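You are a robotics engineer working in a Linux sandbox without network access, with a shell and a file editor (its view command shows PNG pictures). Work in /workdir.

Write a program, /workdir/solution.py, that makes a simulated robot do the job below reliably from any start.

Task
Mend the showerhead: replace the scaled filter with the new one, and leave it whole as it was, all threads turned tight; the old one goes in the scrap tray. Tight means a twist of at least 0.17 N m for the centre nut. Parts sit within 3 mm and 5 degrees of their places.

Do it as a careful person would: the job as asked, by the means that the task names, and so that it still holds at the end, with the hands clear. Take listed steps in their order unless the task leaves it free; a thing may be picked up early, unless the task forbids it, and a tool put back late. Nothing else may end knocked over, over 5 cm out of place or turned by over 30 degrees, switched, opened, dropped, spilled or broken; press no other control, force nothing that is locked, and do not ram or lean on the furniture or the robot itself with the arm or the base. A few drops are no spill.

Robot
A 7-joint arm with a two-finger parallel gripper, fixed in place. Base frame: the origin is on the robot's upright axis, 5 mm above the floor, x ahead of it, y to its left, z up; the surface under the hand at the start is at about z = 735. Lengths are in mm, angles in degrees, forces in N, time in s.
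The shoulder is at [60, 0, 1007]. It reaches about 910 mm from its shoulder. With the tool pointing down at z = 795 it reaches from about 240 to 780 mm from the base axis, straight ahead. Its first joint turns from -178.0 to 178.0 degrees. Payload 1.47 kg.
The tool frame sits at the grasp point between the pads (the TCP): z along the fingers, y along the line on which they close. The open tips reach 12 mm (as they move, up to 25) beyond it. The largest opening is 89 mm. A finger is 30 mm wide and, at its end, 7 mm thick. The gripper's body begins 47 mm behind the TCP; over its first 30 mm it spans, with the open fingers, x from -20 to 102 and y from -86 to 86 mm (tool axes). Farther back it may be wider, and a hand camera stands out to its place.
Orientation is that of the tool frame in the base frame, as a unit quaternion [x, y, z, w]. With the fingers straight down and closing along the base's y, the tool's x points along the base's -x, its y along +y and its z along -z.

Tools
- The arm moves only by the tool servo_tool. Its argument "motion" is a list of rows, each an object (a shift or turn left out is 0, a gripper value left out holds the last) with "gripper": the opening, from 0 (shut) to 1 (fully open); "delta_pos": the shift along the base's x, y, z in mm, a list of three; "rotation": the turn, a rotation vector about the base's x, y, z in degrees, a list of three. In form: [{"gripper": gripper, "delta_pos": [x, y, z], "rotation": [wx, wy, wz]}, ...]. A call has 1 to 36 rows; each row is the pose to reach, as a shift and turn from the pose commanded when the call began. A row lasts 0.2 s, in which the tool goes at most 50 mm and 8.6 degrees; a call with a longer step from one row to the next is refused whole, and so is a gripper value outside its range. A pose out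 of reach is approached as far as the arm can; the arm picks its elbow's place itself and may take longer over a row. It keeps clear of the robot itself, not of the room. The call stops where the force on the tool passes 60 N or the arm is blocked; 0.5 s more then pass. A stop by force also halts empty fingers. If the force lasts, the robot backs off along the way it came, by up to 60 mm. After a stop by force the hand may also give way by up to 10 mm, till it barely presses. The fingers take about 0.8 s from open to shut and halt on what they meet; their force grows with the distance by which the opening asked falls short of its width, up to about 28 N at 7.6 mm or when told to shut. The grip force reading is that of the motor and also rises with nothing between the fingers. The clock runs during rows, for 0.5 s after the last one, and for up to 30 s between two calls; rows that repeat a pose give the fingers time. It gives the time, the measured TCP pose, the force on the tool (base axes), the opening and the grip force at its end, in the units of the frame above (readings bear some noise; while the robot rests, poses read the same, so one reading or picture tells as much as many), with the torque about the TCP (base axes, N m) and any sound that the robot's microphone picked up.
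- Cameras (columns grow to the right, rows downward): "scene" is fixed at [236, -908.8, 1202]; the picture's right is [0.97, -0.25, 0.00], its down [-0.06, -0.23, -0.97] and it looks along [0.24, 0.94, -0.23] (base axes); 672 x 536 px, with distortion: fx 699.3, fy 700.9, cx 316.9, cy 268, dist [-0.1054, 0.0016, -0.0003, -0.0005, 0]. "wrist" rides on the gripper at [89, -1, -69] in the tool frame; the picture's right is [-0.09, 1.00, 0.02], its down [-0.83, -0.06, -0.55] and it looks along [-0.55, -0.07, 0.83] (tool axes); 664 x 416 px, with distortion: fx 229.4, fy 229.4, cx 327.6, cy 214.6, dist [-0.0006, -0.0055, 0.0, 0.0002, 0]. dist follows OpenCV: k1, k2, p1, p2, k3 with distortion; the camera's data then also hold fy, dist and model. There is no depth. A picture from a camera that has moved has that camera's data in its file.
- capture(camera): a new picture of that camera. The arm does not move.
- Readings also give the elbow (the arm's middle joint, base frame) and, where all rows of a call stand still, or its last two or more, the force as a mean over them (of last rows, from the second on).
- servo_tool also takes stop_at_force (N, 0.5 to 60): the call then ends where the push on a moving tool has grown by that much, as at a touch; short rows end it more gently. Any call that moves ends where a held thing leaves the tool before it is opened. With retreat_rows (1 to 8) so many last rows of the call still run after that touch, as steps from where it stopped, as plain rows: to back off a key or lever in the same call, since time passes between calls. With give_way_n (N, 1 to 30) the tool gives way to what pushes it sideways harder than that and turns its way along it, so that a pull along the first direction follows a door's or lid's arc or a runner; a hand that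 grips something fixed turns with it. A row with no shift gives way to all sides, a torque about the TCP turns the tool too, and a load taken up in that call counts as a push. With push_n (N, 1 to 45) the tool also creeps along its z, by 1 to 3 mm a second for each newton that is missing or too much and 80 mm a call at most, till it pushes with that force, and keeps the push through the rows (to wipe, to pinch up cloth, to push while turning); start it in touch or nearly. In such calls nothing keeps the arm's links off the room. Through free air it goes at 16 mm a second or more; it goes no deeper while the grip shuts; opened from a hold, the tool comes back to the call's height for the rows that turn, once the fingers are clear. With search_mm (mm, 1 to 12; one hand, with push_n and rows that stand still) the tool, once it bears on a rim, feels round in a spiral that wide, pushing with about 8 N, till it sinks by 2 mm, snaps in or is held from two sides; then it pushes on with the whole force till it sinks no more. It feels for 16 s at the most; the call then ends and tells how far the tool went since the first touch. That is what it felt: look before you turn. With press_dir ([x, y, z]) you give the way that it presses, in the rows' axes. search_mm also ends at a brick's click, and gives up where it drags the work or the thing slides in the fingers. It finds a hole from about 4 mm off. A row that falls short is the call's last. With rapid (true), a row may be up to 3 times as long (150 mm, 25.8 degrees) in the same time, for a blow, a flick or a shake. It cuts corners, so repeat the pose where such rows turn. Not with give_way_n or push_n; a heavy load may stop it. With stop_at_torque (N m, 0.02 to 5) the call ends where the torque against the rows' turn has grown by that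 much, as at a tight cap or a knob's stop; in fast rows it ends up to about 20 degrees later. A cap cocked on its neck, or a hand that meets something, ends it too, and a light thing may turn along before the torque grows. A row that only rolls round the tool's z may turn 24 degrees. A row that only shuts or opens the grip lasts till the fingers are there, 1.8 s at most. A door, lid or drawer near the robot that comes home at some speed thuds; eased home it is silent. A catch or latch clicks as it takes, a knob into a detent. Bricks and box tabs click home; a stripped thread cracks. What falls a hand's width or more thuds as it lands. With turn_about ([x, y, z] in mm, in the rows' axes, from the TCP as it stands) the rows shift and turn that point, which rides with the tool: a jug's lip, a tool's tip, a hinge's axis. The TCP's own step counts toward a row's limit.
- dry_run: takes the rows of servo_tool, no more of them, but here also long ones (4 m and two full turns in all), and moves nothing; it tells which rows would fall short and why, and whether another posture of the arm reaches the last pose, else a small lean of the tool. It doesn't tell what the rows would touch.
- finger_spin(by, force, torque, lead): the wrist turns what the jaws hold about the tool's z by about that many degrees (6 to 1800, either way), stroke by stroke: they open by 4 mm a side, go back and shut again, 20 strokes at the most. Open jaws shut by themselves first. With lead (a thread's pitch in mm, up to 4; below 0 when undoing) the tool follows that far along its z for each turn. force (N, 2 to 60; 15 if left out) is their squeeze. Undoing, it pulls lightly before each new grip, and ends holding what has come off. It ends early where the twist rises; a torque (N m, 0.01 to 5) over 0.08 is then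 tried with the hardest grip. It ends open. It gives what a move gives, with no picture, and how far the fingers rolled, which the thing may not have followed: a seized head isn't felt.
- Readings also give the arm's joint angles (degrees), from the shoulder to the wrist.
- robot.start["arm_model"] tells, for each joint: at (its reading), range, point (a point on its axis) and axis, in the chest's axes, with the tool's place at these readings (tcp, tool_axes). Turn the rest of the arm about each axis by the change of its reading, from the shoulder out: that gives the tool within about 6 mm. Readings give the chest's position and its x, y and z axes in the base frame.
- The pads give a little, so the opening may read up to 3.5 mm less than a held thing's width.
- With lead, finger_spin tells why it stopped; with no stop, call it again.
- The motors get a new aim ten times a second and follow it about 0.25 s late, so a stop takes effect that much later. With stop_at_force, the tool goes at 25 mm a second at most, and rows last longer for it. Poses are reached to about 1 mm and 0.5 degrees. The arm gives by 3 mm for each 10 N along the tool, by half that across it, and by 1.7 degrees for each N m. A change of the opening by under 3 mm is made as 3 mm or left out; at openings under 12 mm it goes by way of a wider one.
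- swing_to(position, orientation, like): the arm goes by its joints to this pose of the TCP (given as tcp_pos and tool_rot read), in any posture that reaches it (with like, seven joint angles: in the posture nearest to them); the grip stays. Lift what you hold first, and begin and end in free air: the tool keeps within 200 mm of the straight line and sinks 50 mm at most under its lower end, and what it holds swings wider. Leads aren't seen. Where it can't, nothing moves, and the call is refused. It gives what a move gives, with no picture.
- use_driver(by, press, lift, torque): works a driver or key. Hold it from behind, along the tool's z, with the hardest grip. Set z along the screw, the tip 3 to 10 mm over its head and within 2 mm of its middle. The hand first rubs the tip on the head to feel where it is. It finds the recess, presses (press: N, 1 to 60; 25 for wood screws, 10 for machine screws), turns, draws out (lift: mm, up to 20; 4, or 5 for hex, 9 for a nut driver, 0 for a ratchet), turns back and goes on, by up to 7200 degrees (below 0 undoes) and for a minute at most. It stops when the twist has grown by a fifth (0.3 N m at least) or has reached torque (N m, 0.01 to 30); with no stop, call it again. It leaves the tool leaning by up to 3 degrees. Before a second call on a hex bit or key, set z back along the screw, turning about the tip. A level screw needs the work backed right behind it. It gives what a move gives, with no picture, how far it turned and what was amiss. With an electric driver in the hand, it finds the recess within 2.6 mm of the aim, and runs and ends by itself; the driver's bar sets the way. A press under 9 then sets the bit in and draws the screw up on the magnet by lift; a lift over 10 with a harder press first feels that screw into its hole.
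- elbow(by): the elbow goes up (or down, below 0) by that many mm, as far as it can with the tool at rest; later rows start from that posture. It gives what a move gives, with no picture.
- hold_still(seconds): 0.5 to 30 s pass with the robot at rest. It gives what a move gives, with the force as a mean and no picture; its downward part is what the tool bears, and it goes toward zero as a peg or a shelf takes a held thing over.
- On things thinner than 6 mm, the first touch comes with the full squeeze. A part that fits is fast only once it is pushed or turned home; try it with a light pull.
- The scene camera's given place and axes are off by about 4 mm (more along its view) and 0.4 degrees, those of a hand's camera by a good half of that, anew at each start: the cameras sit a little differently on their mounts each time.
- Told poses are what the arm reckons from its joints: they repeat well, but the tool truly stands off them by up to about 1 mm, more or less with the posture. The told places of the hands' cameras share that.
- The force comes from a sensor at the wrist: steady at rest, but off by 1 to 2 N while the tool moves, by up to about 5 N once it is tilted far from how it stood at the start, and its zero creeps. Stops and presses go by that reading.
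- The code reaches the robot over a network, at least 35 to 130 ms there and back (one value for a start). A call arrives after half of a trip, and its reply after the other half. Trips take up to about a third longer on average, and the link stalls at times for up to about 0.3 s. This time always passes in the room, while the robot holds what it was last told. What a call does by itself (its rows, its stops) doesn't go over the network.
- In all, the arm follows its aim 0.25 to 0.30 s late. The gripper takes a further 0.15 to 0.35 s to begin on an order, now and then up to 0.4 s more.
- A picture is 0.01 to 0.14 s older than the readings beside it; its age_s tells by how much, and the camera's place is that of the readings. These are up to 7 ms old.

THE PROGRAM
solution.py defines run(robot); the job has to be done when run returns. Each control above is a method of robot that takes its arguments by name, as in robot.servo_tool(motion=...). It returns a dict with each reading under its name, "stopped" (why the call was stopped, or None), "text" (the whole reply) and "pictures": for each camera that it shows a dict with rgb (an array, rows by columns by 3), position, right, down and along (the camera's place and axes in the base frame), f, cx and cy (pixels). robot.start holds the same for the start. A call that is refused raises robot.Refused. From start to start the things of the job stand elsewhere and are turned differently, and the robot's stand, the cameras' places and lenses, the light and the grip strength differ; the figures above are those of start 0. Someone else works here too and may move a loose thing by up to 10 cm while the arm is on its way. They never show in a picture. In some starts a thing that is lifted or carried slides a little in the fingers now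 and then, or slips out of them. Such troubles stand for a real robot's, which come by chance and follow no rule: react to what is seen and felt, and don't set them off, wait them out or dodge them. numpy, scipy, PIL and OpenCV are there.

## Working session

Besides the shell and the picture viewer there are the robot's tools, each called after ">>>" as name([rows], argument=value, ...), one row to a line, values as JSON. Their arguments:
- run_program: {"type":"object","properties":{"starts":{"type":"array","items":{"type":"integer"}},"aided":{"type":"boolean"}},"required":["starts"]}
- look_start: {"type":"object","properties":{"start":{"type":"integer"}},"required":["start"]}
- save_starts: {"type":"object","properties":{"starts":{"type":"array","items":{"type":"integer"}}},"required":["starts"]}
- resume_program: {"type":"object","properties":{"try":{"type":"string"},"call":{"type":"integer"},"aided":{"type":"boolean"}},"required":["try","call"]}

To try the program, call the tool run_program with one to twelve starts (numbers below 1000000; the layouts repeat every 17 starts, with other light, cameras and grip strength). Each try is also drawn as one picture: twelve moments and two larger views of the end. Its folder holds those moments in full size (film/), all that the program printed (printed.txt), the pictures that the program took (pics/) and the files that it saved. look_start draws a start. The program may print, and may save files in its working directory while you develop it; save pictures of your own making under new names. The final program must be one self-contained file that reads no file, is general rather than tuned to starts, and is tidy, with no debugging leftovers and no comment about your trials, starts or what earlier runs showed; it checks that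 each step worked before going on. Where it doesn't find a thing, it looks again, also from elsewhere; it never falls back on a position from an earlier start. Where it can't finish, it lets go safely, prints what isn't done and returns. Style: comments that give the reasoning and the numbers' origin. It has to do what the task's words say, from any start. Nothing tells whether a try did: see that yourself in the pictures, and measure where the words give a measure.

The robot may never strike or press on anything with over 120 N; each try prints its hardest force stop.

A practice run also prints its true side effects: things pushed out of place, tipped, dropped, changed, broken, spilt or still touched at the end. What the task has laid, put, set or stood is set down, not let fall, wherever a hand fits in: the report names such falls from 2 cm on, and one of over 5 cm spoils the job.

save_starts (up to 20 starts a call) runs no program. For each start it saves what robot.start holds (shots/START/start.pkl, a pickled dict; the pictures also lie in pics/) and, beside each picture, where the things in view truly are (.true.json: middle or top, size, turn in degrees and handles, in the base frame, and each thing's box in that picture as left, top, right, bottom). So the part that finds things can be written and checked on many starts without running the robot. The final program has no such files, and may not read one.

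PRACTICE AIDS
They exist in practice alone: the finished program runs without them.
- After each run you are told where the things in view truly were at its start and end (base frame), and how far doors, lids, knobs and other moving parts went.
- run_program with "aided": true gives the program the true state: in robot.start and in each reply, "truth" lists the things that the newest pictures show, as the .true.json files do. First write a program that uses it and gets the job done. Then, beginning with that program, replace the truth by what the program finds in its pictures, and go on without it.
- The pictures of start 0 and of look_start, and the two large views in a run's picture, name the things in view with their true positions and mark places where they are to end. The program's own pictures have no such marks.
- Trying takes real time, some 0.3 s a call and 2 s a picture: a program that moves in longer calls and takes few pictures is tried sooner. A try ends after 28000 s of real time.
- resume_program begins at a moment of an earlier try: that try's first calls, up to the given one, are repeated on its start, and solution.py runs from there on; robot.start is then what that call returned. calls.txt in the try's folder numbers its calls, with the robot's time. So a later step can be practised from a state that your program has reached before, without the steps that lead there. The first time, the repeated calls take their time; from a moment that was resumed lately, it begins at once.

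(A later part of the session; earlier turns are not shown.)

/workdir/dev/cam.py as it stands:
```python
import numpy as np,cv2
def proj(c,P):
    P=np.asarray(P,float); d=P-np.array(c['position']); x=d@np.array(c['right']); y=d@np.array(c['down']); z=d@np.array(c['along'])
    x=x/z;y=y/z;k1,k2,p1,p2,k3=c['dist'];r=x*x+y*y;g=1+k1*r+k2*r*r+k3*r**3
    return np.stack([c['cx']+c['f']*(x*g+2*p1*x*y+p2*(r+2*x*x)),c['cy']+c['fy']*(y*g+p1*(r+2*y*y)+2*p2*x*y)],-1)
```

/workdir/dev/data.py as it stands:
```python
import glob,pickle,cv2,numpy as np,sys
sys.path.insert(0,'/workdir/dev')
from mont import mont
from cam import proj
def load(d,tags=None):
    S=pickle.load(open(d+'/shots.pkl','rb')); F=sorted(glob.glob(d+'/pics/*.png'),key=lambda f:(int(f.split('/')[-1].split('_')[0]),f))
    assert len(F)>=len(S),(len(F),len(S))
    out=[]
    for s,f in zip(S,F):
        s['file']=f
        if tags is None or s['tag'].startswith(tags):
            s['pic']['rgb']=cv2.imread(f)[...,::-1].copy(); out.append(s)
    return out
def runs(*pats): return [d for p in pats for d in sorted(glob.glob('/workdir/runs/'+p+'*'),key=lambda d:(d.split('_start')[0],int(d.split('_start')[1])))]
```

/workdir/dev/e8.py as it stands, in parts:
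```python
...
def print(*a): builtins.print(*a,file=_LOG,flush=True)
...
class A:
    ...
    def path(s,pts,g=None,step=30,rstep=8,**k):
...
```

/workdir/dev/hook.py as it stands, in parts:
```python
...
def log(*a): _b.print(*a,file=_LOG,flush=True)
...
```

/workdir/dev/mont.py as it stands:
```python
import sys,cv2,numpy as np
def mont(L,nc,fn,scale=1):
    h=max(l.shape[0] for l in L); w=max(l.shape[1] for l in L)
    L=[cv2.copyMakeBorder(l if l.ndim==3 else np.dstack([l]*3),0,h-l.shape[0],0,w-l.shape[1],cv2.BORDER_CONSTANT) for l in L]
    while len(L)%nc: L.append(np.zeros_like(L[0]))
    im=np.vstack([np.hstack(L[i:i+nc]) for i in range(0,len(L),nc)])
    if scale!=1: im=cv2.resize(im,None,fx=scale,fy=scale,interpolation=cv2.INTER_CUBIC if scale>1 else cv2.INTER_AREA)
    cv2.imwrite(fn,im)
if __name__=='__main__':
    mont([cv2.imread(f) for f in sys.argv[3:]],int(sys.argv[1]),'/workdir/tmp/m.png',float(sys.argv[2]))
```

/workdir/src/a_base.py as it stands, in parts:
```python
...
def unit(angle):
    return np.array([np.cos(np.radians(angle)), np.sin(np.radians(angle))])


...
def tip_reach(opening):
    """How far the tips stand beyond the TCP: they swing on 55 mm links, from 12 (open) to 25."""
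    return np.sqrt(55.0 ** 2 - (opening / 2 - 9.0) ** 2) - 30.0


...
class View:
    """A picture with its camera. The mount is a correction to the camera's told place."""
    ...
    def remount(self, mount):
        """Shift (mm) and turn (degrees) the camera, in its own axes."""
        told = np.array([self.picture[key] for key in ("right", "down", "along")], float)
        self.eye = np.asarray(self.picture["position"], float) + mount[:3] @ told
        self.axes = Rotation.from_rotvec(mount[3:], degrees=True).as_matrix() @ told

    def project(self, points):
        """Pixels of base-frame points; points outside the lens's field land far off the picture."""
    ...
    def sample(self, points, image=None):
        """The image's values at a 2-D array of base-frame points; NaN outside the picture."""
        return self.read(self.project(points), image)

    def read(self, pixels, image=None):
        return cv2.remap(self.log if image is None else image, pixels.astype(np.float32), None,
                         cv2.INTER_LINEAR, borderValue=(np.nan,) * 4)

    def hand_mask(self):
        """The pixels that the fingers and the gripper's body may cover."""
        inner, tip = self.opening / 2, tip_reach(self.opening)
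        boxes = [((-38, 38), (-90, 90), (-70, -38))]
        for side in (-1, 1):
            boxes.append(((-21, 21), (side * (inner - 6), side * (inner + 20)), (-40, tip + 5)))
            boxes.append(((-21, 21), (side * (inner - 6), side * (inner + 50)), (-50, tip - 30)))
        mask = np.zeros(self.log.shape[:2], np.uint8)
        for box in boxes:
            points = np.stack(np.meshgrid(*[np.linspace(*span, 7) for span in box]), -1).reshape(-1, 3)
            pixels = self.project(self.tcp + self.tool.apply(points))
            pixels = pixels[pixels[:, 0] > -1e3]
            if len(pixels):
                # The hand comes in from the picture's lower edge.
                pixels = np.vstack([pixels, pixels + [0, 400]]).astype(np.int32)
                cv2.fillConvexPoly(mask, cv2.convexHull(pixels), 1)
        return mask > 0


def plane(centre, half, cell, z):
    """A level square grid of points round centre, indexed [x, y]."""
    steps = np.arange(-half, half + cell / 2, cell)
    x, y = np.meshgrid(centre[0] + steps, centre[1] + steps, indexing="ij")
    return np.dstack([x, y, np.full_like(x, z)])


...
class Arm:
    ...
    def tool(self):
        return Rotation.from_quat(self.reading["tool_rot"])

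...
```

View /workdir/tmp/m.png

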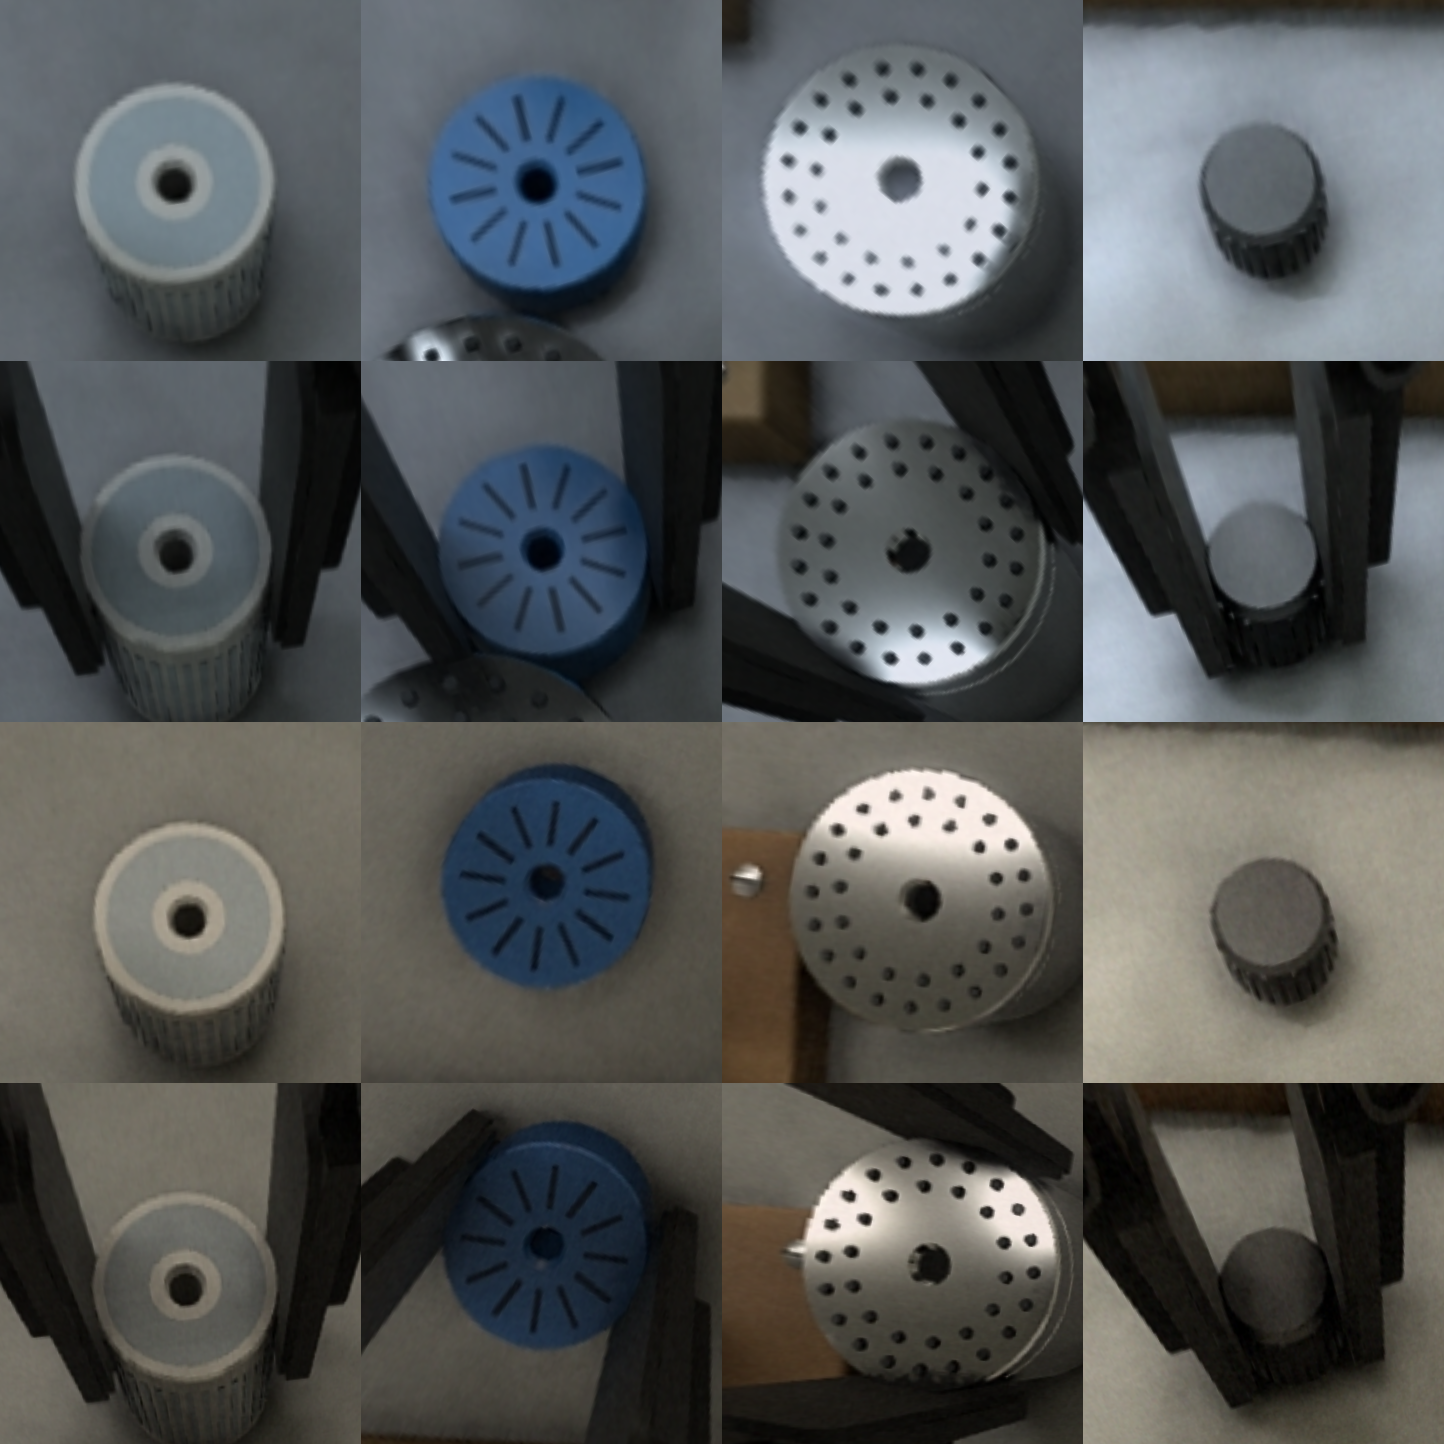

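View /workdir/tmp/m2.png

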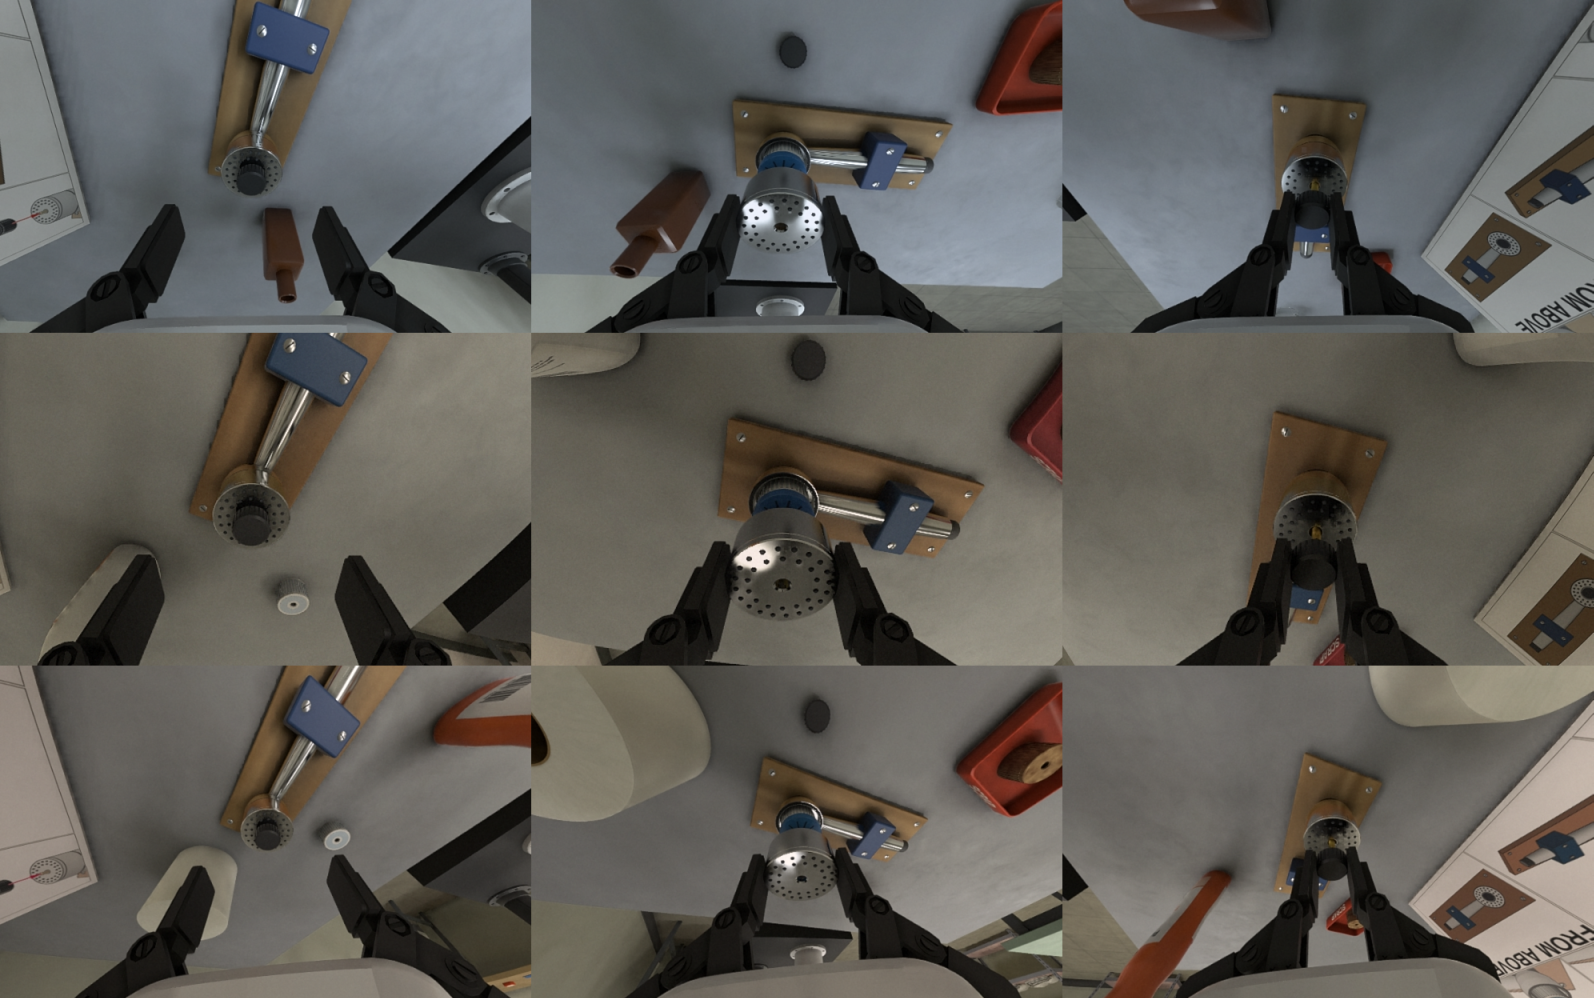

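```bash
cd /workdir && python3 - <<'EOF'
s=open('src/a_base.py').read()
a=s.index('    def hand_mask(self):'); b=s.index('def plane(')
s=s[:a]+'''    def hand_mask(self):
        """The pixels that the gripper's body, the fingers and their links cover, with 3 mm to spare."""
        inner, tip = self.opening / 2, tip_reach(self.opening)
        # Each piece is an outline in the tool's y and z, with its half width in x.
        pieces = [(40, [(-66, -50), (66, -50), (-66, -75), (66, -75)])]
        for side in (-1, 1):
            finger = [(inner - 3, tip + 3), (inner + 11, tip + 3), (inner + 18, tip - 8),
                      (inner + 20, tip - 45), (inner - 3, tip - 45)]
            links = [(inner, tip - 38), (inner + 24, tip - 36), (inner + 46, tip - 56), (75, -70), (5, -70)]
            pieces += [(16, np.multiply(finger, (side, 1))), (22, np.multiply(links, (side, 1)))]
        mask = np.zeros(self.log.shape[:2], np.uint8)
        for half, outline in pieces:
            corners = self.tcp + self.tool.apply([(x, y, z) for x in (-half, half) for y, z in outline])
            local = (corners - self.eye) @ self.axes.T
            pixels = self.picture["f"] * local[:, :2] / local[:, 2:] + [self.picture["cx"], self.picture["cy"]]
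            cv2.fillConvexPoly(mask, cv2.convexHull(pixels.astype(np.int32)), 1)
        return mask > 0


'''+s[b:]
open('src/a_base.py','w').write(s)
EOF
cat > dev/t5.py <<'EOF'
import sys,time; sys.path.insert(0,'/workdir/dev')
from data import *
for f in ('a_base',): exec(open(f'/workdir/src/{f}.py').read())
L=[]
for d in runs('011_start4','011_start8','011_start2'):
    S=[s for s in load(d,('survey','cal','above')) if s['cam']=='wrist']
    for want in ('cal','above filter','survey'):
        s=[s for s in S if s['tag']==want][-1]; im=np.uint8(255*(s['pic']['rgb'][...,::-1]/255)**.6); m=View(s['pic'],s['state']).hand_mask()
        cv2.drawContours(im,cv2.findContours(np.uint8(m),cv2.RETR_LIST,cv2.CHAIN_APPROX_SIMPLE)[0],-1,(0,255,0)); L.append(im[180:])
mont(L,3,'/workdir/tmp/m.png',.8)
EOF
python3 dev/t5.py; grep -h MOVED runs/011*/log.txt | head
```

```text
MOVED spray face [606.0, 375.0, 751.0] [682.0, 388.0, 751.0] 0 tcp [606.2, 374.9, 819.4] t 292.6
MOVED spray face [630.0, 93.0, 755.0] [624.0, 145.0, 755.0] 0 tcp [557.1, 148.4, 810.2] t 201.8
```

View /workdir/tmp/m.png

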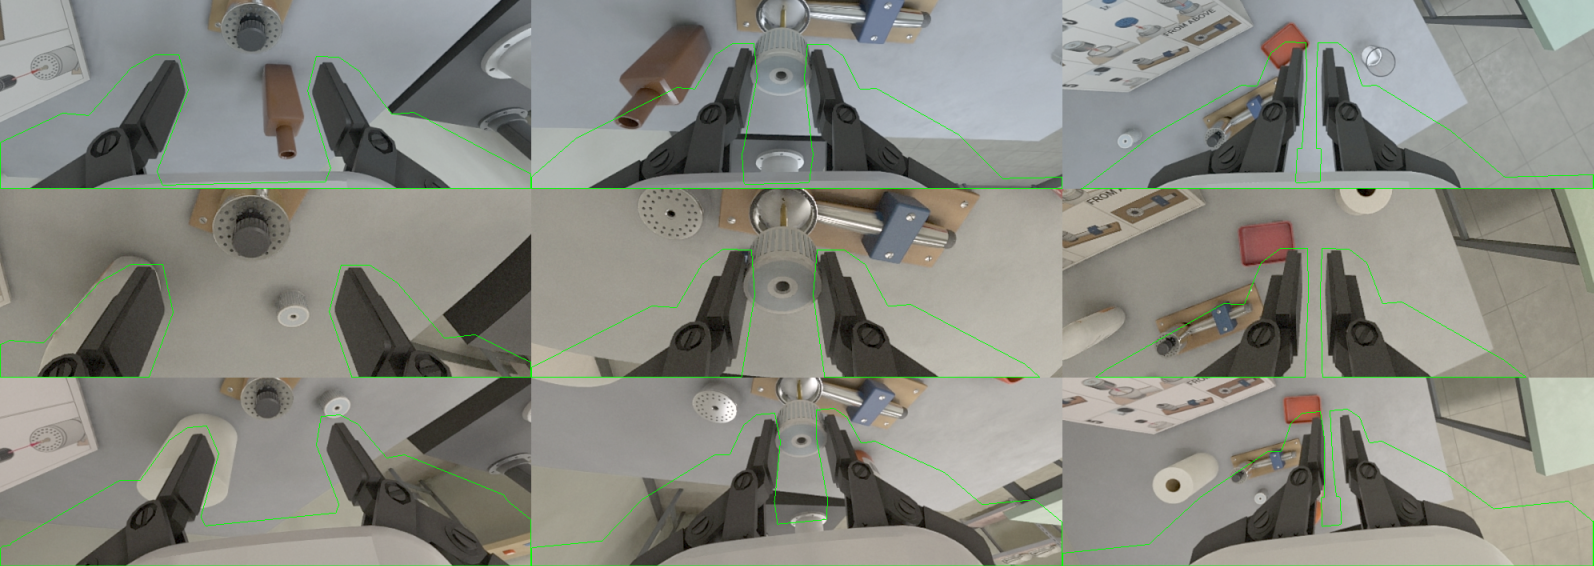

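```bash
cd /workdir && python3 - <<'EOF'
s=open('src/a_base.py').read()
s=s.replace('''            finger = [(inner - 3, tip + 3), (inner + 11, tip + 3), (inner + 18, tip - 8),
                      (inner + 20, tip - 45), (inner - 3, tip - 45)]
            links = [(inner, tip - 38), (inner + 24, tip - 36), (inner + 46, tip - 56), (75, -70), (5, -70)]
            pieces += [(16, np.multiply(finger, (side, 1))), (22, np.multiply(links, (side, 1)))]
''','''            finger = [(inner - 3, tip + 3), (inner + 11, tip + 3), (inner + 20, tip - 45), (inner - 3, tip - 45)]
            links = [(inner, tip - 42), (inner + 20, tip - 44), (inner / 2 + 54, -58), (70, -75), (5, -75)]
            pieces += [(16, np.multiply(finger, (side, 1))), (20, np.multiply(links, (side, 1)))]
''').replace("[(40, [(-66, -50), (66, -50), (-66, -75), (66, -75)])]","[(40, [(-46, -50), (46, -50), (-50, -75), (50, -75)])]")
open('src/a_base.py','w').write(s)
EOF
python3 dev/t5.py
cat > src/c_parts.py <<'EOF'
# ---------------------------------------------------------------- the parts

@dataclass(eq=False)
class Part:
    """A round part. Its sizes are those of the middling head, until that has been measured."""
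    name: str
    radius: float
    height: float
    depth: float            # how far under its top the fingertips take it
    seat: float             # its top on the stud, above the spray face's top
    edges: tuple            # radii of the circles that show on its top
    dots: tuple = ()        # radii of its rings of nozzles
    place: np.ndarray = None        # the middle of its top, where it lies loose
    heading: float = None           # the heading with which it was last taken or set down

    def resize(self, scale):
        for name in ("radius", "height", "depth", "seat", "edges", "dots"):
            setattr(self, name, np.multiply(getattr(self, name), scale))


def head_parts():
    """Nut, spray face, spreader disc, scaled filter and new filter."""
    return (Part("centre nut", 12.6, 14.5, 12.0, 14.5, (11.2,)),
            Part("spray face", 28.0, 28.0, 15.0, 0.0, (27.3,), (22.2, 16.7)),
            Part("spreader disc", 22.4, 8.7, 7.3, -4.3, (21.4, 4.4)),
            Part("scaled filter", 20.3, 27.1, 12.0, -13.0, (19.6, 4.3)),
            Part("new filter", 20.3, 27.1, 12.0, -13.0, (19.6, 17.1, 7.5, 4.3)))


def marks(view, grid, cell):
    """What the view shows on a level grid: edges, dark dots and colours; all are 0 where hidden.

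    An edge is a complex number with twice the angle of its normal, so its sign doesn't count.
    """
    pixel = np.linalg.norm(grid.mean(axis=(0, 1)) - view.eye) / view.picture["f"]
    blur = max(0.7 * pixel / cell, 0.7)
    patch = view.sample(grid)
    shown = view.sample(grid, view.hand_mask().astype(np.float32)) == 0
    patch[np.isnan(patch)] = np.median(view.log)
    smooth = cv2.GaussianBlur(patch, (0, 0), blur)
    along_x, along_y = np.gradient(smooth * (4 * blur), axis=(0, 1))        # scaled to the step's height
    edges = ((along_x + 1j * along_y) ** 2).mean(axis=2)
    edges /= np.sqrt(np.abs(edges)) + 1e-6
    light = patch.mean(axis=2)
    # Nozzles are 2.6 across. Closing fills them in, but leaves the chrome's broad reflections.
    light = cv2.GaussianBlur(light, (0, 0), 0.5 / cell)
    size = int(2.6 / cell) * 2 + 1
    dots = cv2.morphologyEx(light, cv2.MORPH_BLACKHAT, cv2.getStructuringElement(cv2.MORPH_ELLIPSE, (size, size)))
    shown = ndimage.binary_erosion(shown, iterations=int(2 * blur) + 1, border_value=1)
    return edges * shown, dots * shown, smooth, shown


def ring_scores(part, edges, dots, cell, scale):
    """For each grid point, from 0 to 1, how fully the part's circles show round it."""
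    steps = plane((0, 0), (int(scale * part.radius / cell) + 3) * cell, cell, 0)
    offset = steps[..., 0] + 1j * steps[..., 1]
    width = max(0.5, 0.6 * cell)

    def rings(radii):
        # A wide circle tells more than a small one, but not in proportion.
        weight = sum(np.exp(-0.5 * ((np.abs(offset) - scale * r) / width) ** 2) / np.sqrt(r) for r in radii)
        return weight / weight.sum()

    def match(image, kernel):
        return cv2.filter2D(image.astype(np.float32), -1, kernel.astype(np.float32), borderType=cv2.BORDER_CONSTANT)

    edges = edges / (np.abs(edges) + 0.12)          # a step of 12 % counts half
    kernel = rings(part.edges) * np.exp(2j * np.angle(offset))
    score = match(edges.real, kernel.real) + match(edges.imag, kernel.imag)
    if len(part.dots):
        between = [np.mean(part.dots), part.dots[0] + 2.8]
        score = 0.4 * score + 1.5 * match(dots / (dots + 0.15), rings(part.dots) - rings(between))
    return score


def fit_top(view, part, guess, reach, sizes=(1.0,)):
    """Fit the part's top within reach of guess, at its height. Gives middle, seeming size and score."""
    cell = 0.4
    grid = plane(guess, reach + max(sizes) * part.radius + 4, cell, guess[2])
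    edges, dots, _, _ = marks(view, grid, cell)
    near = np.linalg.norm(grid - guess, axis=2) <= reach
    scores = np.array([ring_scores(part, edges, dots, cell, size) * near for size in sizes])
    which, *peak = np.unravel_index(scores.argmax(), scores.shape)
    middle, size = grid[tuple(peak)].copy(), sizes[which]
    # Refine on spokes: where each one crosses each circle, weighted by how clearly it does.
    spokes, slide = unit(np.arange(0, 360, 2.0)).T, np.arange(-1.6, 1.61, 0.1)
    circles = [(r, False) for r in part.edges] + [(r, True) for r in part.dots]
    for tolerance in (0.8, 0.5, 0.3, 0.3):
        rows, misses, weights = [], [], []
        for radius, dotted in circles:
            points = middle[:2] + spokes[:, None] * (size * radius + slide)[:, None]
            index = np.moveaxis(points - grid[0, 0, :2], -1, 0) / cell
            profile = ndimage.map_coordinates(dots if dotted else edges, index, order=3)
            if not dotted:
                profile = (profile * (spokes @ [1, -1j])[:, None] ** 2).real
            height, miss = np.maximum(profile.max(axis=1), 0), slide[profile.argmax(axis=1)]
            clear = (4 * height ** 2 / (height ** 2 + 0.3 ** 2)) if dotted else height ** 2 / (height ** 2 + 0.1 ** 2)
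            rows.append(np.column_stack([spokes, np.full(len(spokes), radius)]))
            misses.append(miss)
            weights.append(np.sqrt(radius * clear) / (1 + (miss / tolerance) ** 2))
        weights = np.concatenate(weights)
        change = np.linalg.lstsq(np.vstack(rows) * weights[:, None], np.concatenate(misses) * weights, rcond=1e-3)[0]
        middle[:2] += change[:2]
        size += change[2]
    return middle, size, float(scores.max())


EOF
cat > dev/t6.py <<'EOF'
import sys,time; sys.path.insert(0,'/workdir/dev')
from data import *
for f in ('a_base','c_parts'): exec(open(f'/workdir/src/{f}.py').read())
np.set_printoptions(precision=2,suppress=True,linewidth=200)
NM={'filter':'new filter'}
for d in runs(*sys.argv[1:]):
    S=[s for s in load(d,('see','cal','grip','above')) if s['cam']=='wrist']
    if not S: continue
    P={p.name:p for p in head_parts()}
    print(d[-11:],S[0]['truth']['spray face']['size'][0]/56,S[0]['pic']['f'])
    out={}
    for s in S:
        n='spray face' if s['tag']=='cal' else s['tag'].split(' ',1)[1]; t=s['truth'][n]; v=View(s['pic'],s['state']); g=np.r_[t['centre'][:2],t['foot_top_z'][1]]
        t0=time.time(); m,k,sc=fit_top(v,P[NM.get(n,n)],g,10,(.94,.97,1,1.03,1.06))
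        e=v.tool.inv().apply(m-g)
        out.setdefault(s['tag'][:3] if s['tag']=='cal' else n,[]).append('%s %.1f,%.1f k%.3f s%.2f'%(s['tag'][0],e[0],e[1],k,sc))
    for k,v in out.items(): print('  ',k[:8],' | '.join(v))
print(time.time()-t0)
EOF
python3 dev/t6.py 010_start1 011
```

```text
/010_start1 1.0357142857142858 226.7
   cal c 0.5,1.5 k1.060 s0.64 | c -0.4,2.7 k1.032 s0.42 | c 2.0,2.0 k1.069 s0.47 | c 1.3,2.1 k1.055 s0.52 | c -0.0,1.8 k1.059 s0.61 | c -0.5,2.8 k1.057 s0.48
   centre n g 0.2,2.5 k0.996 s0.33 | s 2.4,2.0 k1.131 s0.47 | g 0.9,2.3 k0.996 s0.26 | a 0.3,2.0 k0.991 s0.35
   spray fa s -0.1,2.1 k1.057 s0.75 | g -0.8,2.9 k1.061 s0.51 | s 0.2,1.7 k1.054 s0.63 | g -0.2,2.8 k1.052 s0.44 | a -0.2,1.9 k1.056 s0.47
   spreader s -0.0,1.8 k1.061 s0.60 | g 0.1,2.7 k1.054 s0.38 | s 0.7,2.6 k1.059 s0.74 | g 0.8,2.5 k1.066 s0.49 | a -0.4,2.6 k1.047 s0.47
   scaled f s 0.2,2.1 k1.058 s0.58 | g -0.4,2.8 k1.036 s0.25
   filter s -0.2,2.5 k1.063 s0.62 | g -0.2,2.2 k1.052 s0.38 | a 0.7,2.2 k1.004 s0.39
/011_start2 0.9821428571428571 183.8
   cal c 0.1,3.3 k1.024 s0.62 | c 0.5,2.2 k0.995 s0.40 | c -0.6,2.8 k1.013 s0.50 | c -1.5,2.6 k1.022 s0.50 | c -0.4,3.5 k1.023 s0.56 | c -0.0,2.3 k1.027 s0.44
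   centre n g -1.4,2.7 k0.976 s0.17 | s -0.4,2.9 k1.006 s0.67 | g -0.8,3.2 k0.984 s0.23 | a -1.8,2.5 k0.970 s0.24
   spray fa s -0.6,3.2 k1.022 s0.69 | g -1.2,3.2 k1.017 s0.50 | s -0.7,1.9 k1.018 s0.69 | g -1.7,2.5 k1.022 s0.53 | a -0.7,3.2 k1.020 s0.52
   spreader s -0.6,3.2 k1.023 s0.61 | g -1.4,2.5 k1.012 s0.35 | s 0.4,2.2 k1.026 s0.74 | g -0.0,2.8 k1.038 s0.48 | a -0.8,2.7 k1.005 s0.45
   scaled f s 0.3,3.1 k1.011 s0.62 | g -0.7,3.1 k0.985 s0.23
   filter s -0.2,2.9 k1.028 s0.64 | g -0.6,3.0 k1.026 s0.39 | a -0.8,3.6 k1.014 s0.35
/011_start3 0.9642857142857143 222.5
   cal c 2.0,-0.3 k0.980 s0.66 | c 1.6,0.2 k0.967 s0.50 | c 3.2,0.3 k0.979 s0.51 | c 3.1,0.5 k0.972 s0.52 | c 2.3,-0.0 k0.969 s0.57 | c 2.0,0.3 k0.969 s0.44
   centre n g 5.2,0.2 k1.038 s0.26 | s 1.7,0.8 k0.988 s0.65 | g 2.0,0.2 k0.960 s0.26 | a 4.9,1.2 k1.041 s0.23
   spray fa s 2.8,0.1 k0.969 s0.67 | g 3.2,0.9 k0.963 s0.46 | s 1.3,-0.0 k0.974 s0.71 | s 1.6,0.4 k0.980 s0.61 | g 2.0,0.6 k0.977 s0.41 | a -8.5,3.3 k0.926 s0.10
   spreader s 2.1,-0.0 k0.981 s0.60 | g 2.4,0.5 k0.966 s0.36 | s 2.9,0.9 k0.984 s0.74 | g 3.6,0.4 k0.983 s0.48 | a 3.2,0.7 k0.958 s0.39
   scaled f s 2.5,-0.2 k0.971 s0.64 | g 2.8,0.6 k0.950 s0.23
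   filter s 2.3,0.1 k0.980 s0.62 | g 3.0,0.5 k0.967 s0.39 | a 3.3,0.9 k0.973 s0.35
/011_start4 1.0178571428571428 216.3
   cal c -1.4,0.6 k1.020 s0.65 | c -2.2,-0.0 k0.998 s0.49 | c -1.4,0.6 k1.011 s0.61 | c 0.3,0.9 k1.000 s0.57 | c 0.7,0.5 k1.002 s0.67 | c 0.8,0.3 k1.013 s0.40
   centre n g -4.0,3.8 k0.963 s0.21 | s -0.6,0.7 k1.008 s0.68 | g 2.6,0.8 k0.955 s0.29 | a 2.9,0.4 k1.066 s0.24
   spray fa s 0.8,0.5 k1.002 s0.78 | g 3.1,0.7 k0.975 s0.58 | s -0.4,0.2 k1.003 s0.75 | g 2.3,0.6 k0.980 s0.54 | a 2.2,0.4 k0.978 s0.51
   spreader s 0.4,0.3 k1.008 s0.62 | g 1.7,0.9 k0.982 s0.42 | s 0.3,1.1 k1.001 s0.74 | g 1.8,0.3 k0.977 s0.54 | a 1.6,0.4 k0.974 s0.51
   scaled f s 0.8,0.7 k1.006 s0.62 | g 1.9,1.0 k0.969 s0.32
   filter s 0.3,1.3 k1.013 s0.64 | g 1.8,1.2 k0.988 s0.42 | a 2.1,0.3 k0.980 s0.36
/011_start6 1.0178571428571428 207.1
   cal c -0.9,-2.6 k1.044 s0.70 | c -0.3,-2.3 k1.037 s0.68 | c -0.9,-3.2 k1.037 s0.53 | c -1.5,-2.8 k1.038 s0.54 | c -1.3,-1.8 k1.043 s0.71 | c -0.5,-2.6 k1.039 s0.65
   centre n g -38.1,2.2 k0.940 s0.00
/011_start7 0.9642857142857143 234.0
   cal c -0.9,-1.7 k0.986 s0.54 | c -2.4,-1.6 k0.979 s0.41 | c -0.1,0.3 k0.983 s0.44 | c -0.6,0.5 k0.977 s0.47 | c -0.7,-1.3 k0.982 s0.56 | c -2.4,-1.5 k0.989 s0.39
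   centre n g -1.6,-0.3 k0.939 s0.25 | s 0.2,-0.1 k1.060 s0.67 | g 0.1,0.3 k1.077 s0.25 | a -0.3,-0.7 k1.063 s0.23
   spray fa s -1.1,-1.5 k0.985 s0.66 | g -1.3,-0.9 k0.989 s0.50 | s -1.2,-1.5 k0.987 s0.65 | g -2.4,-0.8 k0.995 s0.50 | a -2.8,-0.8 k0.993 s0.49
   spreader s -1.2,-1.4 k0.990 s0.61 | g -1.2,-0.7 k0.978 s0.38 | s 0.4,-0.1 k0.984 s0.68 | g -0.4,0.6 k0.998 s0.42 | a -2.7,-0.9 k0.979 s0.47
   scaled f s -2.0,-0.9 k0.985 s0.55 | g -1.5,-1.1 k0.998 s0.28
   filter s -1.6,-1.4 k0.995 s0.60 | g -2.9,-1.2 k0.993 s0.35 | a -3.0,-1.0 k0.991 s0.32
/011_start8 0.9821428571428571 276.3
   cal c 2.4,-0.7 k0.974 s0.67 | c 1.8,-1.8 k0.971 s0.52 | c 2.0,-0.6 k0.974 s0.58 | c 3.1,-0.1 k0.968 s0.47 | c 3.6,-0.9 k0.969 s0.52 | c 3.5,-1.6 k0.973 s0.45
   centre n g 3.8,-1.0 k0.931 s0.15 | s 2.0,-0.4 k0.965 s0.65 | g 5.2,-1.1 k1.042 s0.24 | a 3.9,-1.0 k0.921 s0.19
   spray fa s 3.8,-0.9 k0.968 s0.69 | g 5.1,-0.7 k0.945 s0.49 | s 3.5,-0.9 k0.964 s0.72 | g 5.5,-0.6 k0.940 s0.57 | a 4.6,-0.8 k0.948 s0.54
   spreader s 3.3,-0.8 k0.974 s0.62 | g 4.1,-0.9 k0.946 s0.33 | s 4.0,-0.7 k0.978 s0.66 | g 3.7,-0.7 k0.968 s0.36 | a 4.3,-0.6 k0.946 s0.37
   scaled f s 3.8,-0.8 k0.967 s0.60 | g 4.7,-1.0 k0.933 s0.23
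   filter s 3.3,-1.3 k0.969 s0.60 | g 4.5,-0.4 k0.947 s0.39 | a 4.3,-1.3 k0.951 s0.29
0.02938365936279297
```

View /workdir/tmp/m.png

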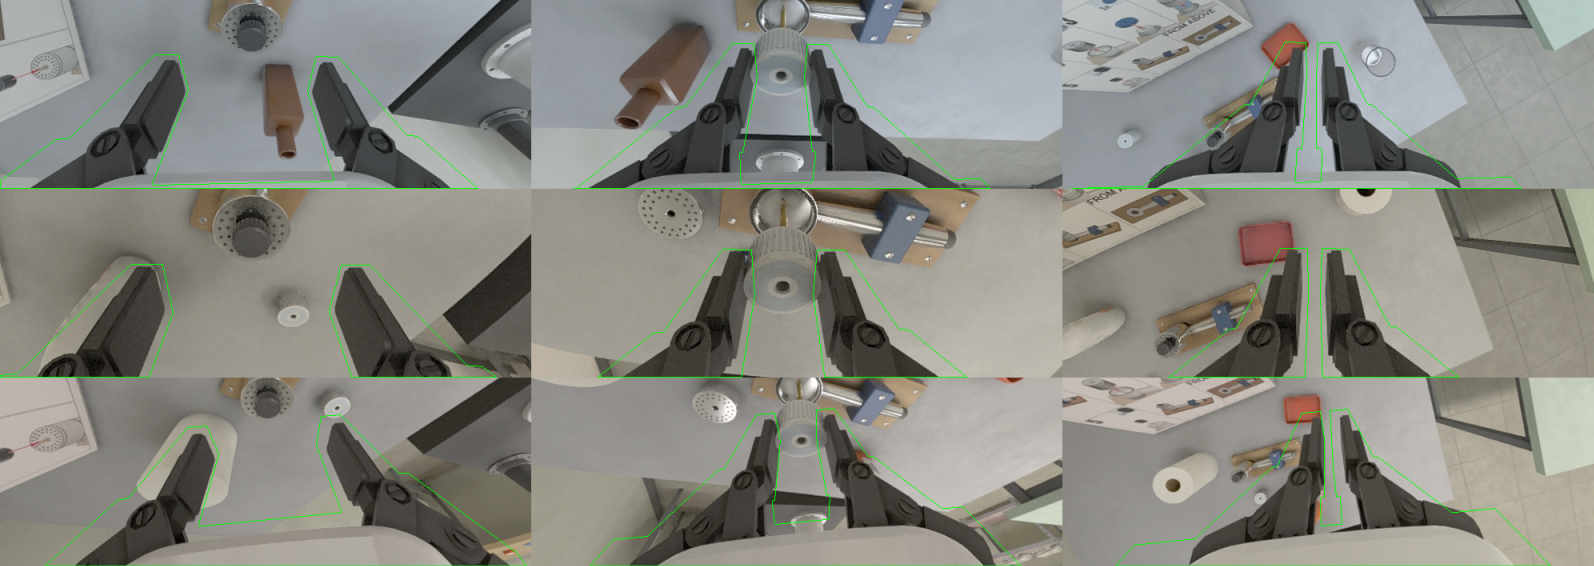

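```bash
cd /workdir && grep -v EXTRA runs/011_start3/log.txt | tail -12 | cut -c1-250; cat > dev/t7.py <<'EOF'
import sys,time; sys.path.insert(0,'/workdir/dev')
from data import *
S=[s for s in load('/workdir/runs/011_start3') if 'spray face' in s['tag']][-9:]
print([(s['tag'],s['state']['opening'],s['state']['tcp_pos'],s['truth']['spray face']['centre'],s['truth']['spray face']['yaw']) for s in S])
print([(s['tag'],s['truth']['spray face']['centre'],s['truth']['spray face']['yaw']) for s in load('/workdir/runs/011_start3',('parked spray','see spray'))])
mont([s['pic']['rgb'][100:,180:480,::-1] for s in S],5,'/workdir/tmp/m.png')
EOF
python3 dev/t7.py
```

```text
fine [-0.7 -0.3]
spreader disc [-5.  4.] [0. 1.]
MOVED spray face [606.0, 375.0, 751.0] [682.0, 388.0, 751.0] 0 tcp [606.2, 374.9, 819.4] t 292.6
SLIP over spray face [ 4.5 -0.3 -3.4] tilt 61 [579.0, 293.0, 843.0] tcp [568.4, 283.8, 859.0] o 53.3 t 304.6
SLIP above spray face [-0.2 -0.5 -0.1] tilt 62 [578.0, 293.0, 843.0] tcp [567.9, 283.6, 858.9] o 53.3 t 305.5
fine [-2.  1.]
SLIP fine spray face [  0.7   1.1 -15. ] tilt 90 [582.0, 276.0, 846.0] tcp [570.9, 267.6, 847.1] o 52.8 t 308.9
SLIP seated spray face [-0.7  0.2 -7.8] tilt 91 [582.0, 276.0, 851.0] tcp [571.5, 268.3, 844.3] o 52.3 t 310.2
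spray face [ 1. 77.] [ 3. -2.]
fine [-0.1  0.2]
centre nut [ 5. 19.] [0. 0.]
pull [1.0, 0.3, -1.8] 337.2
[('see spray face', 88.8, [670.5, 385.4, 819.3], [682.0, 388.0, 751.0], -86.0), ('around spray face', 71.5, [670.0, 385.4, 770.8], [681.0, 388.0, 751.0], -86.0), ('grip spray face', 53.5, [670.0, 385.6, 770.9], [675.0, 393.0, 751.0], -88.0), ('up spray face', 53.5, [668.8, 384.2, 847.7], [674.0, 391.0, 827.0], -88.0), ('over spray face', 53.3, [568.4, 283.8, 859.0], [579.0, 293.0, 843.0], -87.0), ('above spray face', 53.3, [567.9, 283.6, 858.9], [578.0, 293.0, 843.0], -86.0), ('fine spray face', 52.8, [570.9, 267.6, 847.1], [582.0, 276.0, 846.0], -52.0), ('seated spray face', 52.3, [571.5, 268.3, 844.3], [582.0, 276.0, 851.0], -51.0), ('placed spray face', 88.8, [571.3, 268.1, 872.4], [379.0, 358.0, 751.0], -25.0)]
[('see spray face', [579.0, 278.0, 798.0], -97.0), ('parked spray face', [606.0, 375.0, 751.0], -87.0), ('see spray face', [682.0, 388.0, 751.0], -86.0), ('see spray face', [682.0, 388.0, 751.0], -86.0)]
```

View /workdir/tmp/m.png

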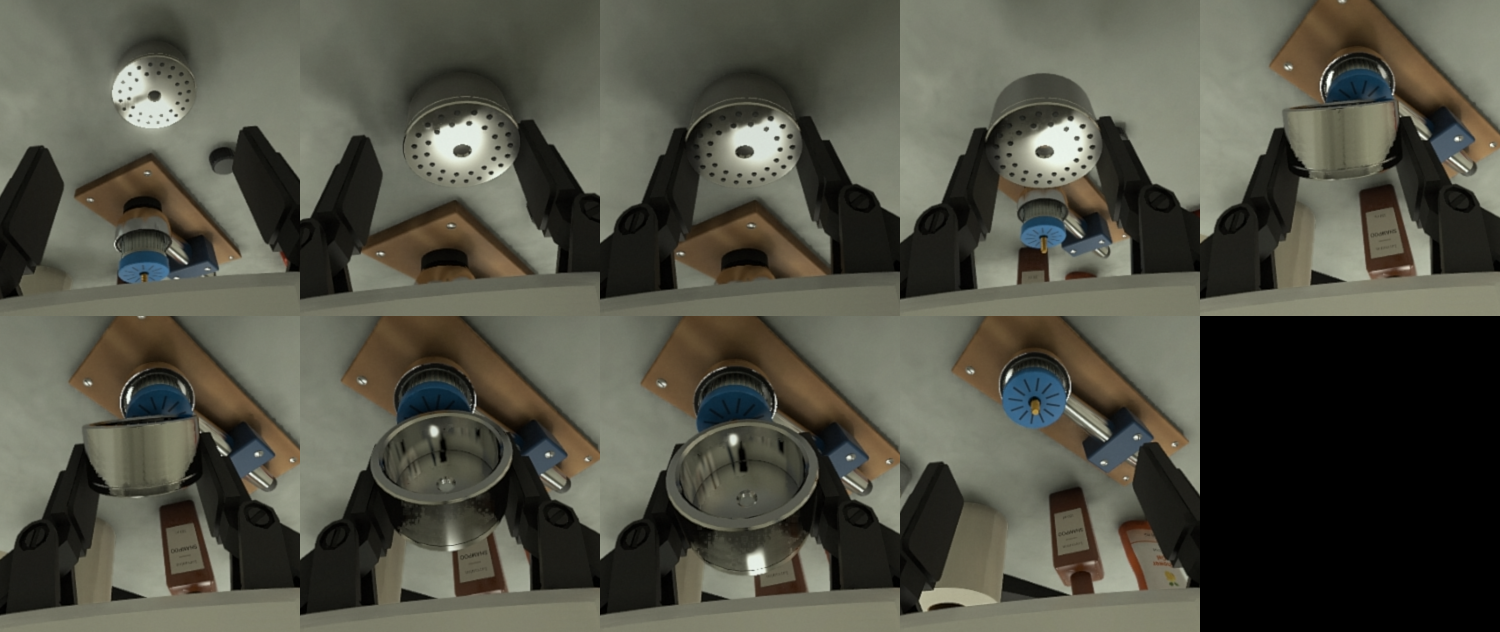

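```bash
cd /workdir && python3 - <<'EOF'
s=open('src/c_parts.py').read()
s=s.replace("np.full(len(spokes), radius)]))","np.full(len(spokes), radius * (len(sizes) > 1))]))")
s+='''def calibrate(sightings, radius, height=None):
    """Find the camera's mount and the spray face's middle and scale from (view, middle, size) sightings.

    An error of the mount turns with the hand while the face stays put, which tells them apart.
    Only the camera's place along the tool needs the face's height, as felt.
    """
    rim = np.column_stack([unit(np.arange(0, 360, 60.0)).T, np.zeros(6)]) * radius
    seen = [view.project(middle + size * rim) for view, middle, size in sightings]

    def misses(unknown):
        pixels = []
        for (view, _, _), target in zip(sightings, seen):
            view.remount(unknown[:6])
            pixels.append((view.project(unknown[6:9] + unknown[9] * rim) - target).ravel() / 0.8)
        felt = [] if height is None else [(unknown[8] - height) / 0.1]
        return np.concatenate([*pixels, unknown[:3] / 2.5, unknown[3:6] / 0.25, felt])     # the mount's stated spread

    before = [view.mount for view, _, _ in sightings]
    fit = least_squares(misses, [0] * 6 + [*sightings[-1][1], 1.0], loss="soft_l1", f_scale=2.0)
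    for (view, _, _), mount in zip(sightings, before):
        view.remount(mount)
    return fit.x[:6], fit.x[6:9], fit.x[9]


'''
open('src/c_parts.py','w').write(s)
s=open('src/a_base.py').read()
s=s.replace('''in its own axes."""
''','''in its own axes."""
        self.mount = mount
''')
open('src/a_base.py','w').write(s)
EOF
cat > dev/t8.py <<'EOF'
import sys,time; sys.path.insert(0,'/workdir/dev')
from data import *
for f in ('a_base','c_parts'): exec(open(f'/workdir/src/{f}.py').read())
np.set_printoptions(precision=2,suppress=True,linewidth=200)
rng=np.random.default_rng(0);K=[]
for d in runs(*sys.argv[1:]):
    S=[s for s in load(d,('cal',)) if s['cam']=='wrist']
    if not S: continue
    face=head_parts()[1]; t=S[0]['truth']['spray face']; g=np.r_[t['centre'][:2],t['foot_top_z'][1]]; X=[];sc=[]
    g0=g+rng.uniform(-8,8,3)
    for s in S:
        v=View(s['pic'],s['state']); m,k,c=fit_top(v,face,g0,25,np.arange(.85,1.16,.025)); X.append((v,m,k)); sc.append(c)
    mo,mi,k=calibrate(X,22.); z0=mi[2]-g[2]
    mo,mi,k=calibrate(X,22.,g[2]); E=[]
    for v,_,_ in X:
        v.remount(mo); m,kk,c=fit_top(v,face,mi,3,(k,k)); E.append([*(m-mi)[:2],(kk-k)*100])
    K.append([k*56/t['size'][0],k,g[2]-S[0]['truth']['filter']['foot_top_z'][0]])
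    print(d[-11:],mo,(mi-g)[:2],'z0 %.1f'%z0,'k %.3f'%K[-1][0],'minsc %.2f'%min(sc),'res',np.abs(E).max(0))
K=np.array(K); print(K[:,0].mean(),(K[:,2]/K[:,1]).mean(),(K[:,2]/K[:,1]).std(),np.polyfit(K[:,1],K[:,2],1))
EOF
python3 dev/t8.py 010_start1 011 012
```

```text
/010_start1 [-2.54  0.15  1.69  0.07 -0.01 -0.05] [-0.95  0.45] z0 1.4 k 1.012 minsc 0.43 res [0.43 0.22 1.25]
/011_start2 [-2.55 -0.54  2.15  0.05  0.01 -0.02] [ 0.5  -0.65] z0 2.4 k 1.025 minsc 0.40 res [0.57 0.54 0.61]
/011_start3 [-0.47  1.83  0.37  0.07 -0.05 -0.05] [-0.43  0.66] z0 -0.9 k 1.012 minsc 0.44 res [0.23 0.22 0.92]
/011_start4 [-0.27  0.39 -6.99 -0.18 -0.04 -0.04] [0.28 0.01] z0 -6.8 k 1.028 minsc 0.41 res [0.21 0.67 1.54]
/011_start6 [ 2.68 -1.15  1.15  0.07 -0.02 -0.01] [0.14 0.23] z0 2.7 k 1.016 minsc 0.53 res [0.32 0.29 0.42]
/011_start7 [ 0.12 -1.3  -0.05 -0.02 -0.12 -0.09] [0.05 1.35] z0 0.7 k 1.015 minsc 0.41 res [0.34 0.22 0.48]
/011_start8 [ 0.83  2.76 -3.11 -0.11 -0.08 -0.04] [0.61 0.06] z0 -4.4 k 1.013 minsc 0.45 res [0.2  0.25 0.54]
/012_start0 [ 1.89  1.4  -0.83 -0.01 -0.09 -0.03] [ 0.37 -0.57] z0 -1.6 k 1.014 minsc 0.34 res [0.17 0.79 2.  ]
/012_start5 [ 1.01  0.64 -0.96 -0.12 -0.02  0.  ] [ 0.35 -0.49] z0 -1.4 k 1.014 minsc 0.41 res [0.27 0.79 2.76]
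/012_start6 [ 1.91 -1.25  1.9   0.03 -0.22 -0.07] [-0.14 -0.01] z0 2.4 k 1.006 minsc 0.39 res [0.48 0.28 1.61]
/012_start9 [-0.99  0.95  1.48  0.05 -0.02 -0.02] [-0.79  0.63] z0 0.9 k 1.021 minsc 0.42 res [0.31 0.28 1.24]
012_start11 [-0.68  0.03 -2.43 -0.25 -0.04 -0.02] [-0.75 -0.06] z0 -2.3 k 1.017 minsc 0.41 res [0.23 0.49 1.41]
012_start12 [ 0.09 -0.51  1.12 -0.03  0.11  0.06] [-0.51  0.15] z0 1.5 k 1.015 minsc 0.44 res [0.39 0.28 1.97]
012_start13 [ 0.06  1.01 -1.35 -0.11 -0.    0.01] [ 0.32 -0.19] z0 -1.9 k 1.011 minsc 0.40 res [0.3  0.27 0.98]
012_start14 [-0.25  0.25  1.42  0.02 -0.16 -0.09] [ 0.3  -0.16] z0 1.1 k 1.014 minsc 0.35 res [0.4  1.56 1.17]
012_start16 [ 0.41  0.27  0.66  0.02 -0.14 -0.06] [-0.4  -0.02] z0 0.5 k 0.990 minsc 0.35 res [0.51 0.91 2.13]
012_start26 [ 0.52  2.36 -0.29 -0.01  0.16  0.07] [0.36 0.58] z0 -1.7 k 1.031 minsc 0.43 res [0.21 0.32 1.46]
1.0149483027634998 75.75039129744155 0.5710124368734204 [68.9   6.95]
```

```bash
cd /workdir && cat > dev/t9.py <<'EOF'
import sys,time; sys.path.insert(0,'/workdir/dev')
from data import *
for f in ('a_base','c_parts'): exec(open(f'/workdir/src/{f}.py').read())
np.set_printoptions(precision=2,suppress=True,linewidth=200)
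L=[]
for d in runs(*sys.argv[1:]):
    S=[s for s in load(d,('cal',)) if s['cam']=='wrist']
    face=head_parts()[1]; t=S[0]['truth']['spray face']; g=np.r_[t['centre'][:2],t['foot_top_z'][1]]; X=[];sc=[]
    for s in S:
        v=View(s['pic'],s['state']); m,k,c=fit_top(v,face,g,25,np.arange(.85,1.16,.025)); X.append((v,m,k)); sc.append(c)
    mo,mi,k=calibrate(X,22.,g[2]); E=[]
    for v,_,_ in X:
        v.remount(mo); m,kk,c=fit_top(v,face,mi,3,(k,k)); E.append([*(m-mi)[:2],(kk-k)*100])
        im=np.uint8(255*(np.clip(np.nan_to_num(np.exp(v.sample(plane(m,34,.28,m[2])))-8),0,255)[...,::-1]/255)**.6).copy()
        for r in (27.3,22.2,16.7):
            for a in range(0,360,12): p=(34+kk*r*unit(a))/.28; im[int(round(p[0])),int(round(p[1]))]=(0,0,255)
        L.append(im)
    print(d[-11:],mo,k); print(np.array(E).T)
mont(L,7,'/workdir/tmp/m.png')
EOF
python3 dev/t9.py 012_start14 012_start16 012_start5
```

```text
012_start14 [-0.29  0.29  1.3   0.01 -0.16 -0.09] 1.0337844510444079
[[ 0.41  0.36 -0.04 -0.34  0.05  0.04 -0.1 ]
 [-0.01 -1.58 -0.28 -0.03 -0.03 -0.17  0.37]
 [ 1.09  1.09  0.62  0.59  0.4   0.52 -0.44]]
012_start16 [ 0.49  0.48  0.25 -0.01 -0.12 -0.06] 0.9589059997788112
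[[ 0.16  0.04 -0.2  -0.1   0.03 -0.15  0.41]
 [ 0.16 -0.1  -0.13  0.09 -0.08 -0.17 -0.61]
 [ 0.99 -1.59  0.76  0.21  0.41  0.4   0.44]]
/012_start5 [ 1.    0.64 -0.8  -0.12 -0.02  0.  ] 1.0487670630503694
[[-0.1  -0.17 -0.26  0.23 -0.03 -0.09  0.16]
 [ 0.14  0.62  0.12  0.11 -0.27  0.17 -0.8 ]
 [ 0.5  -2.75 -0.21  0.11  0.4   0.36  0.76]]
```

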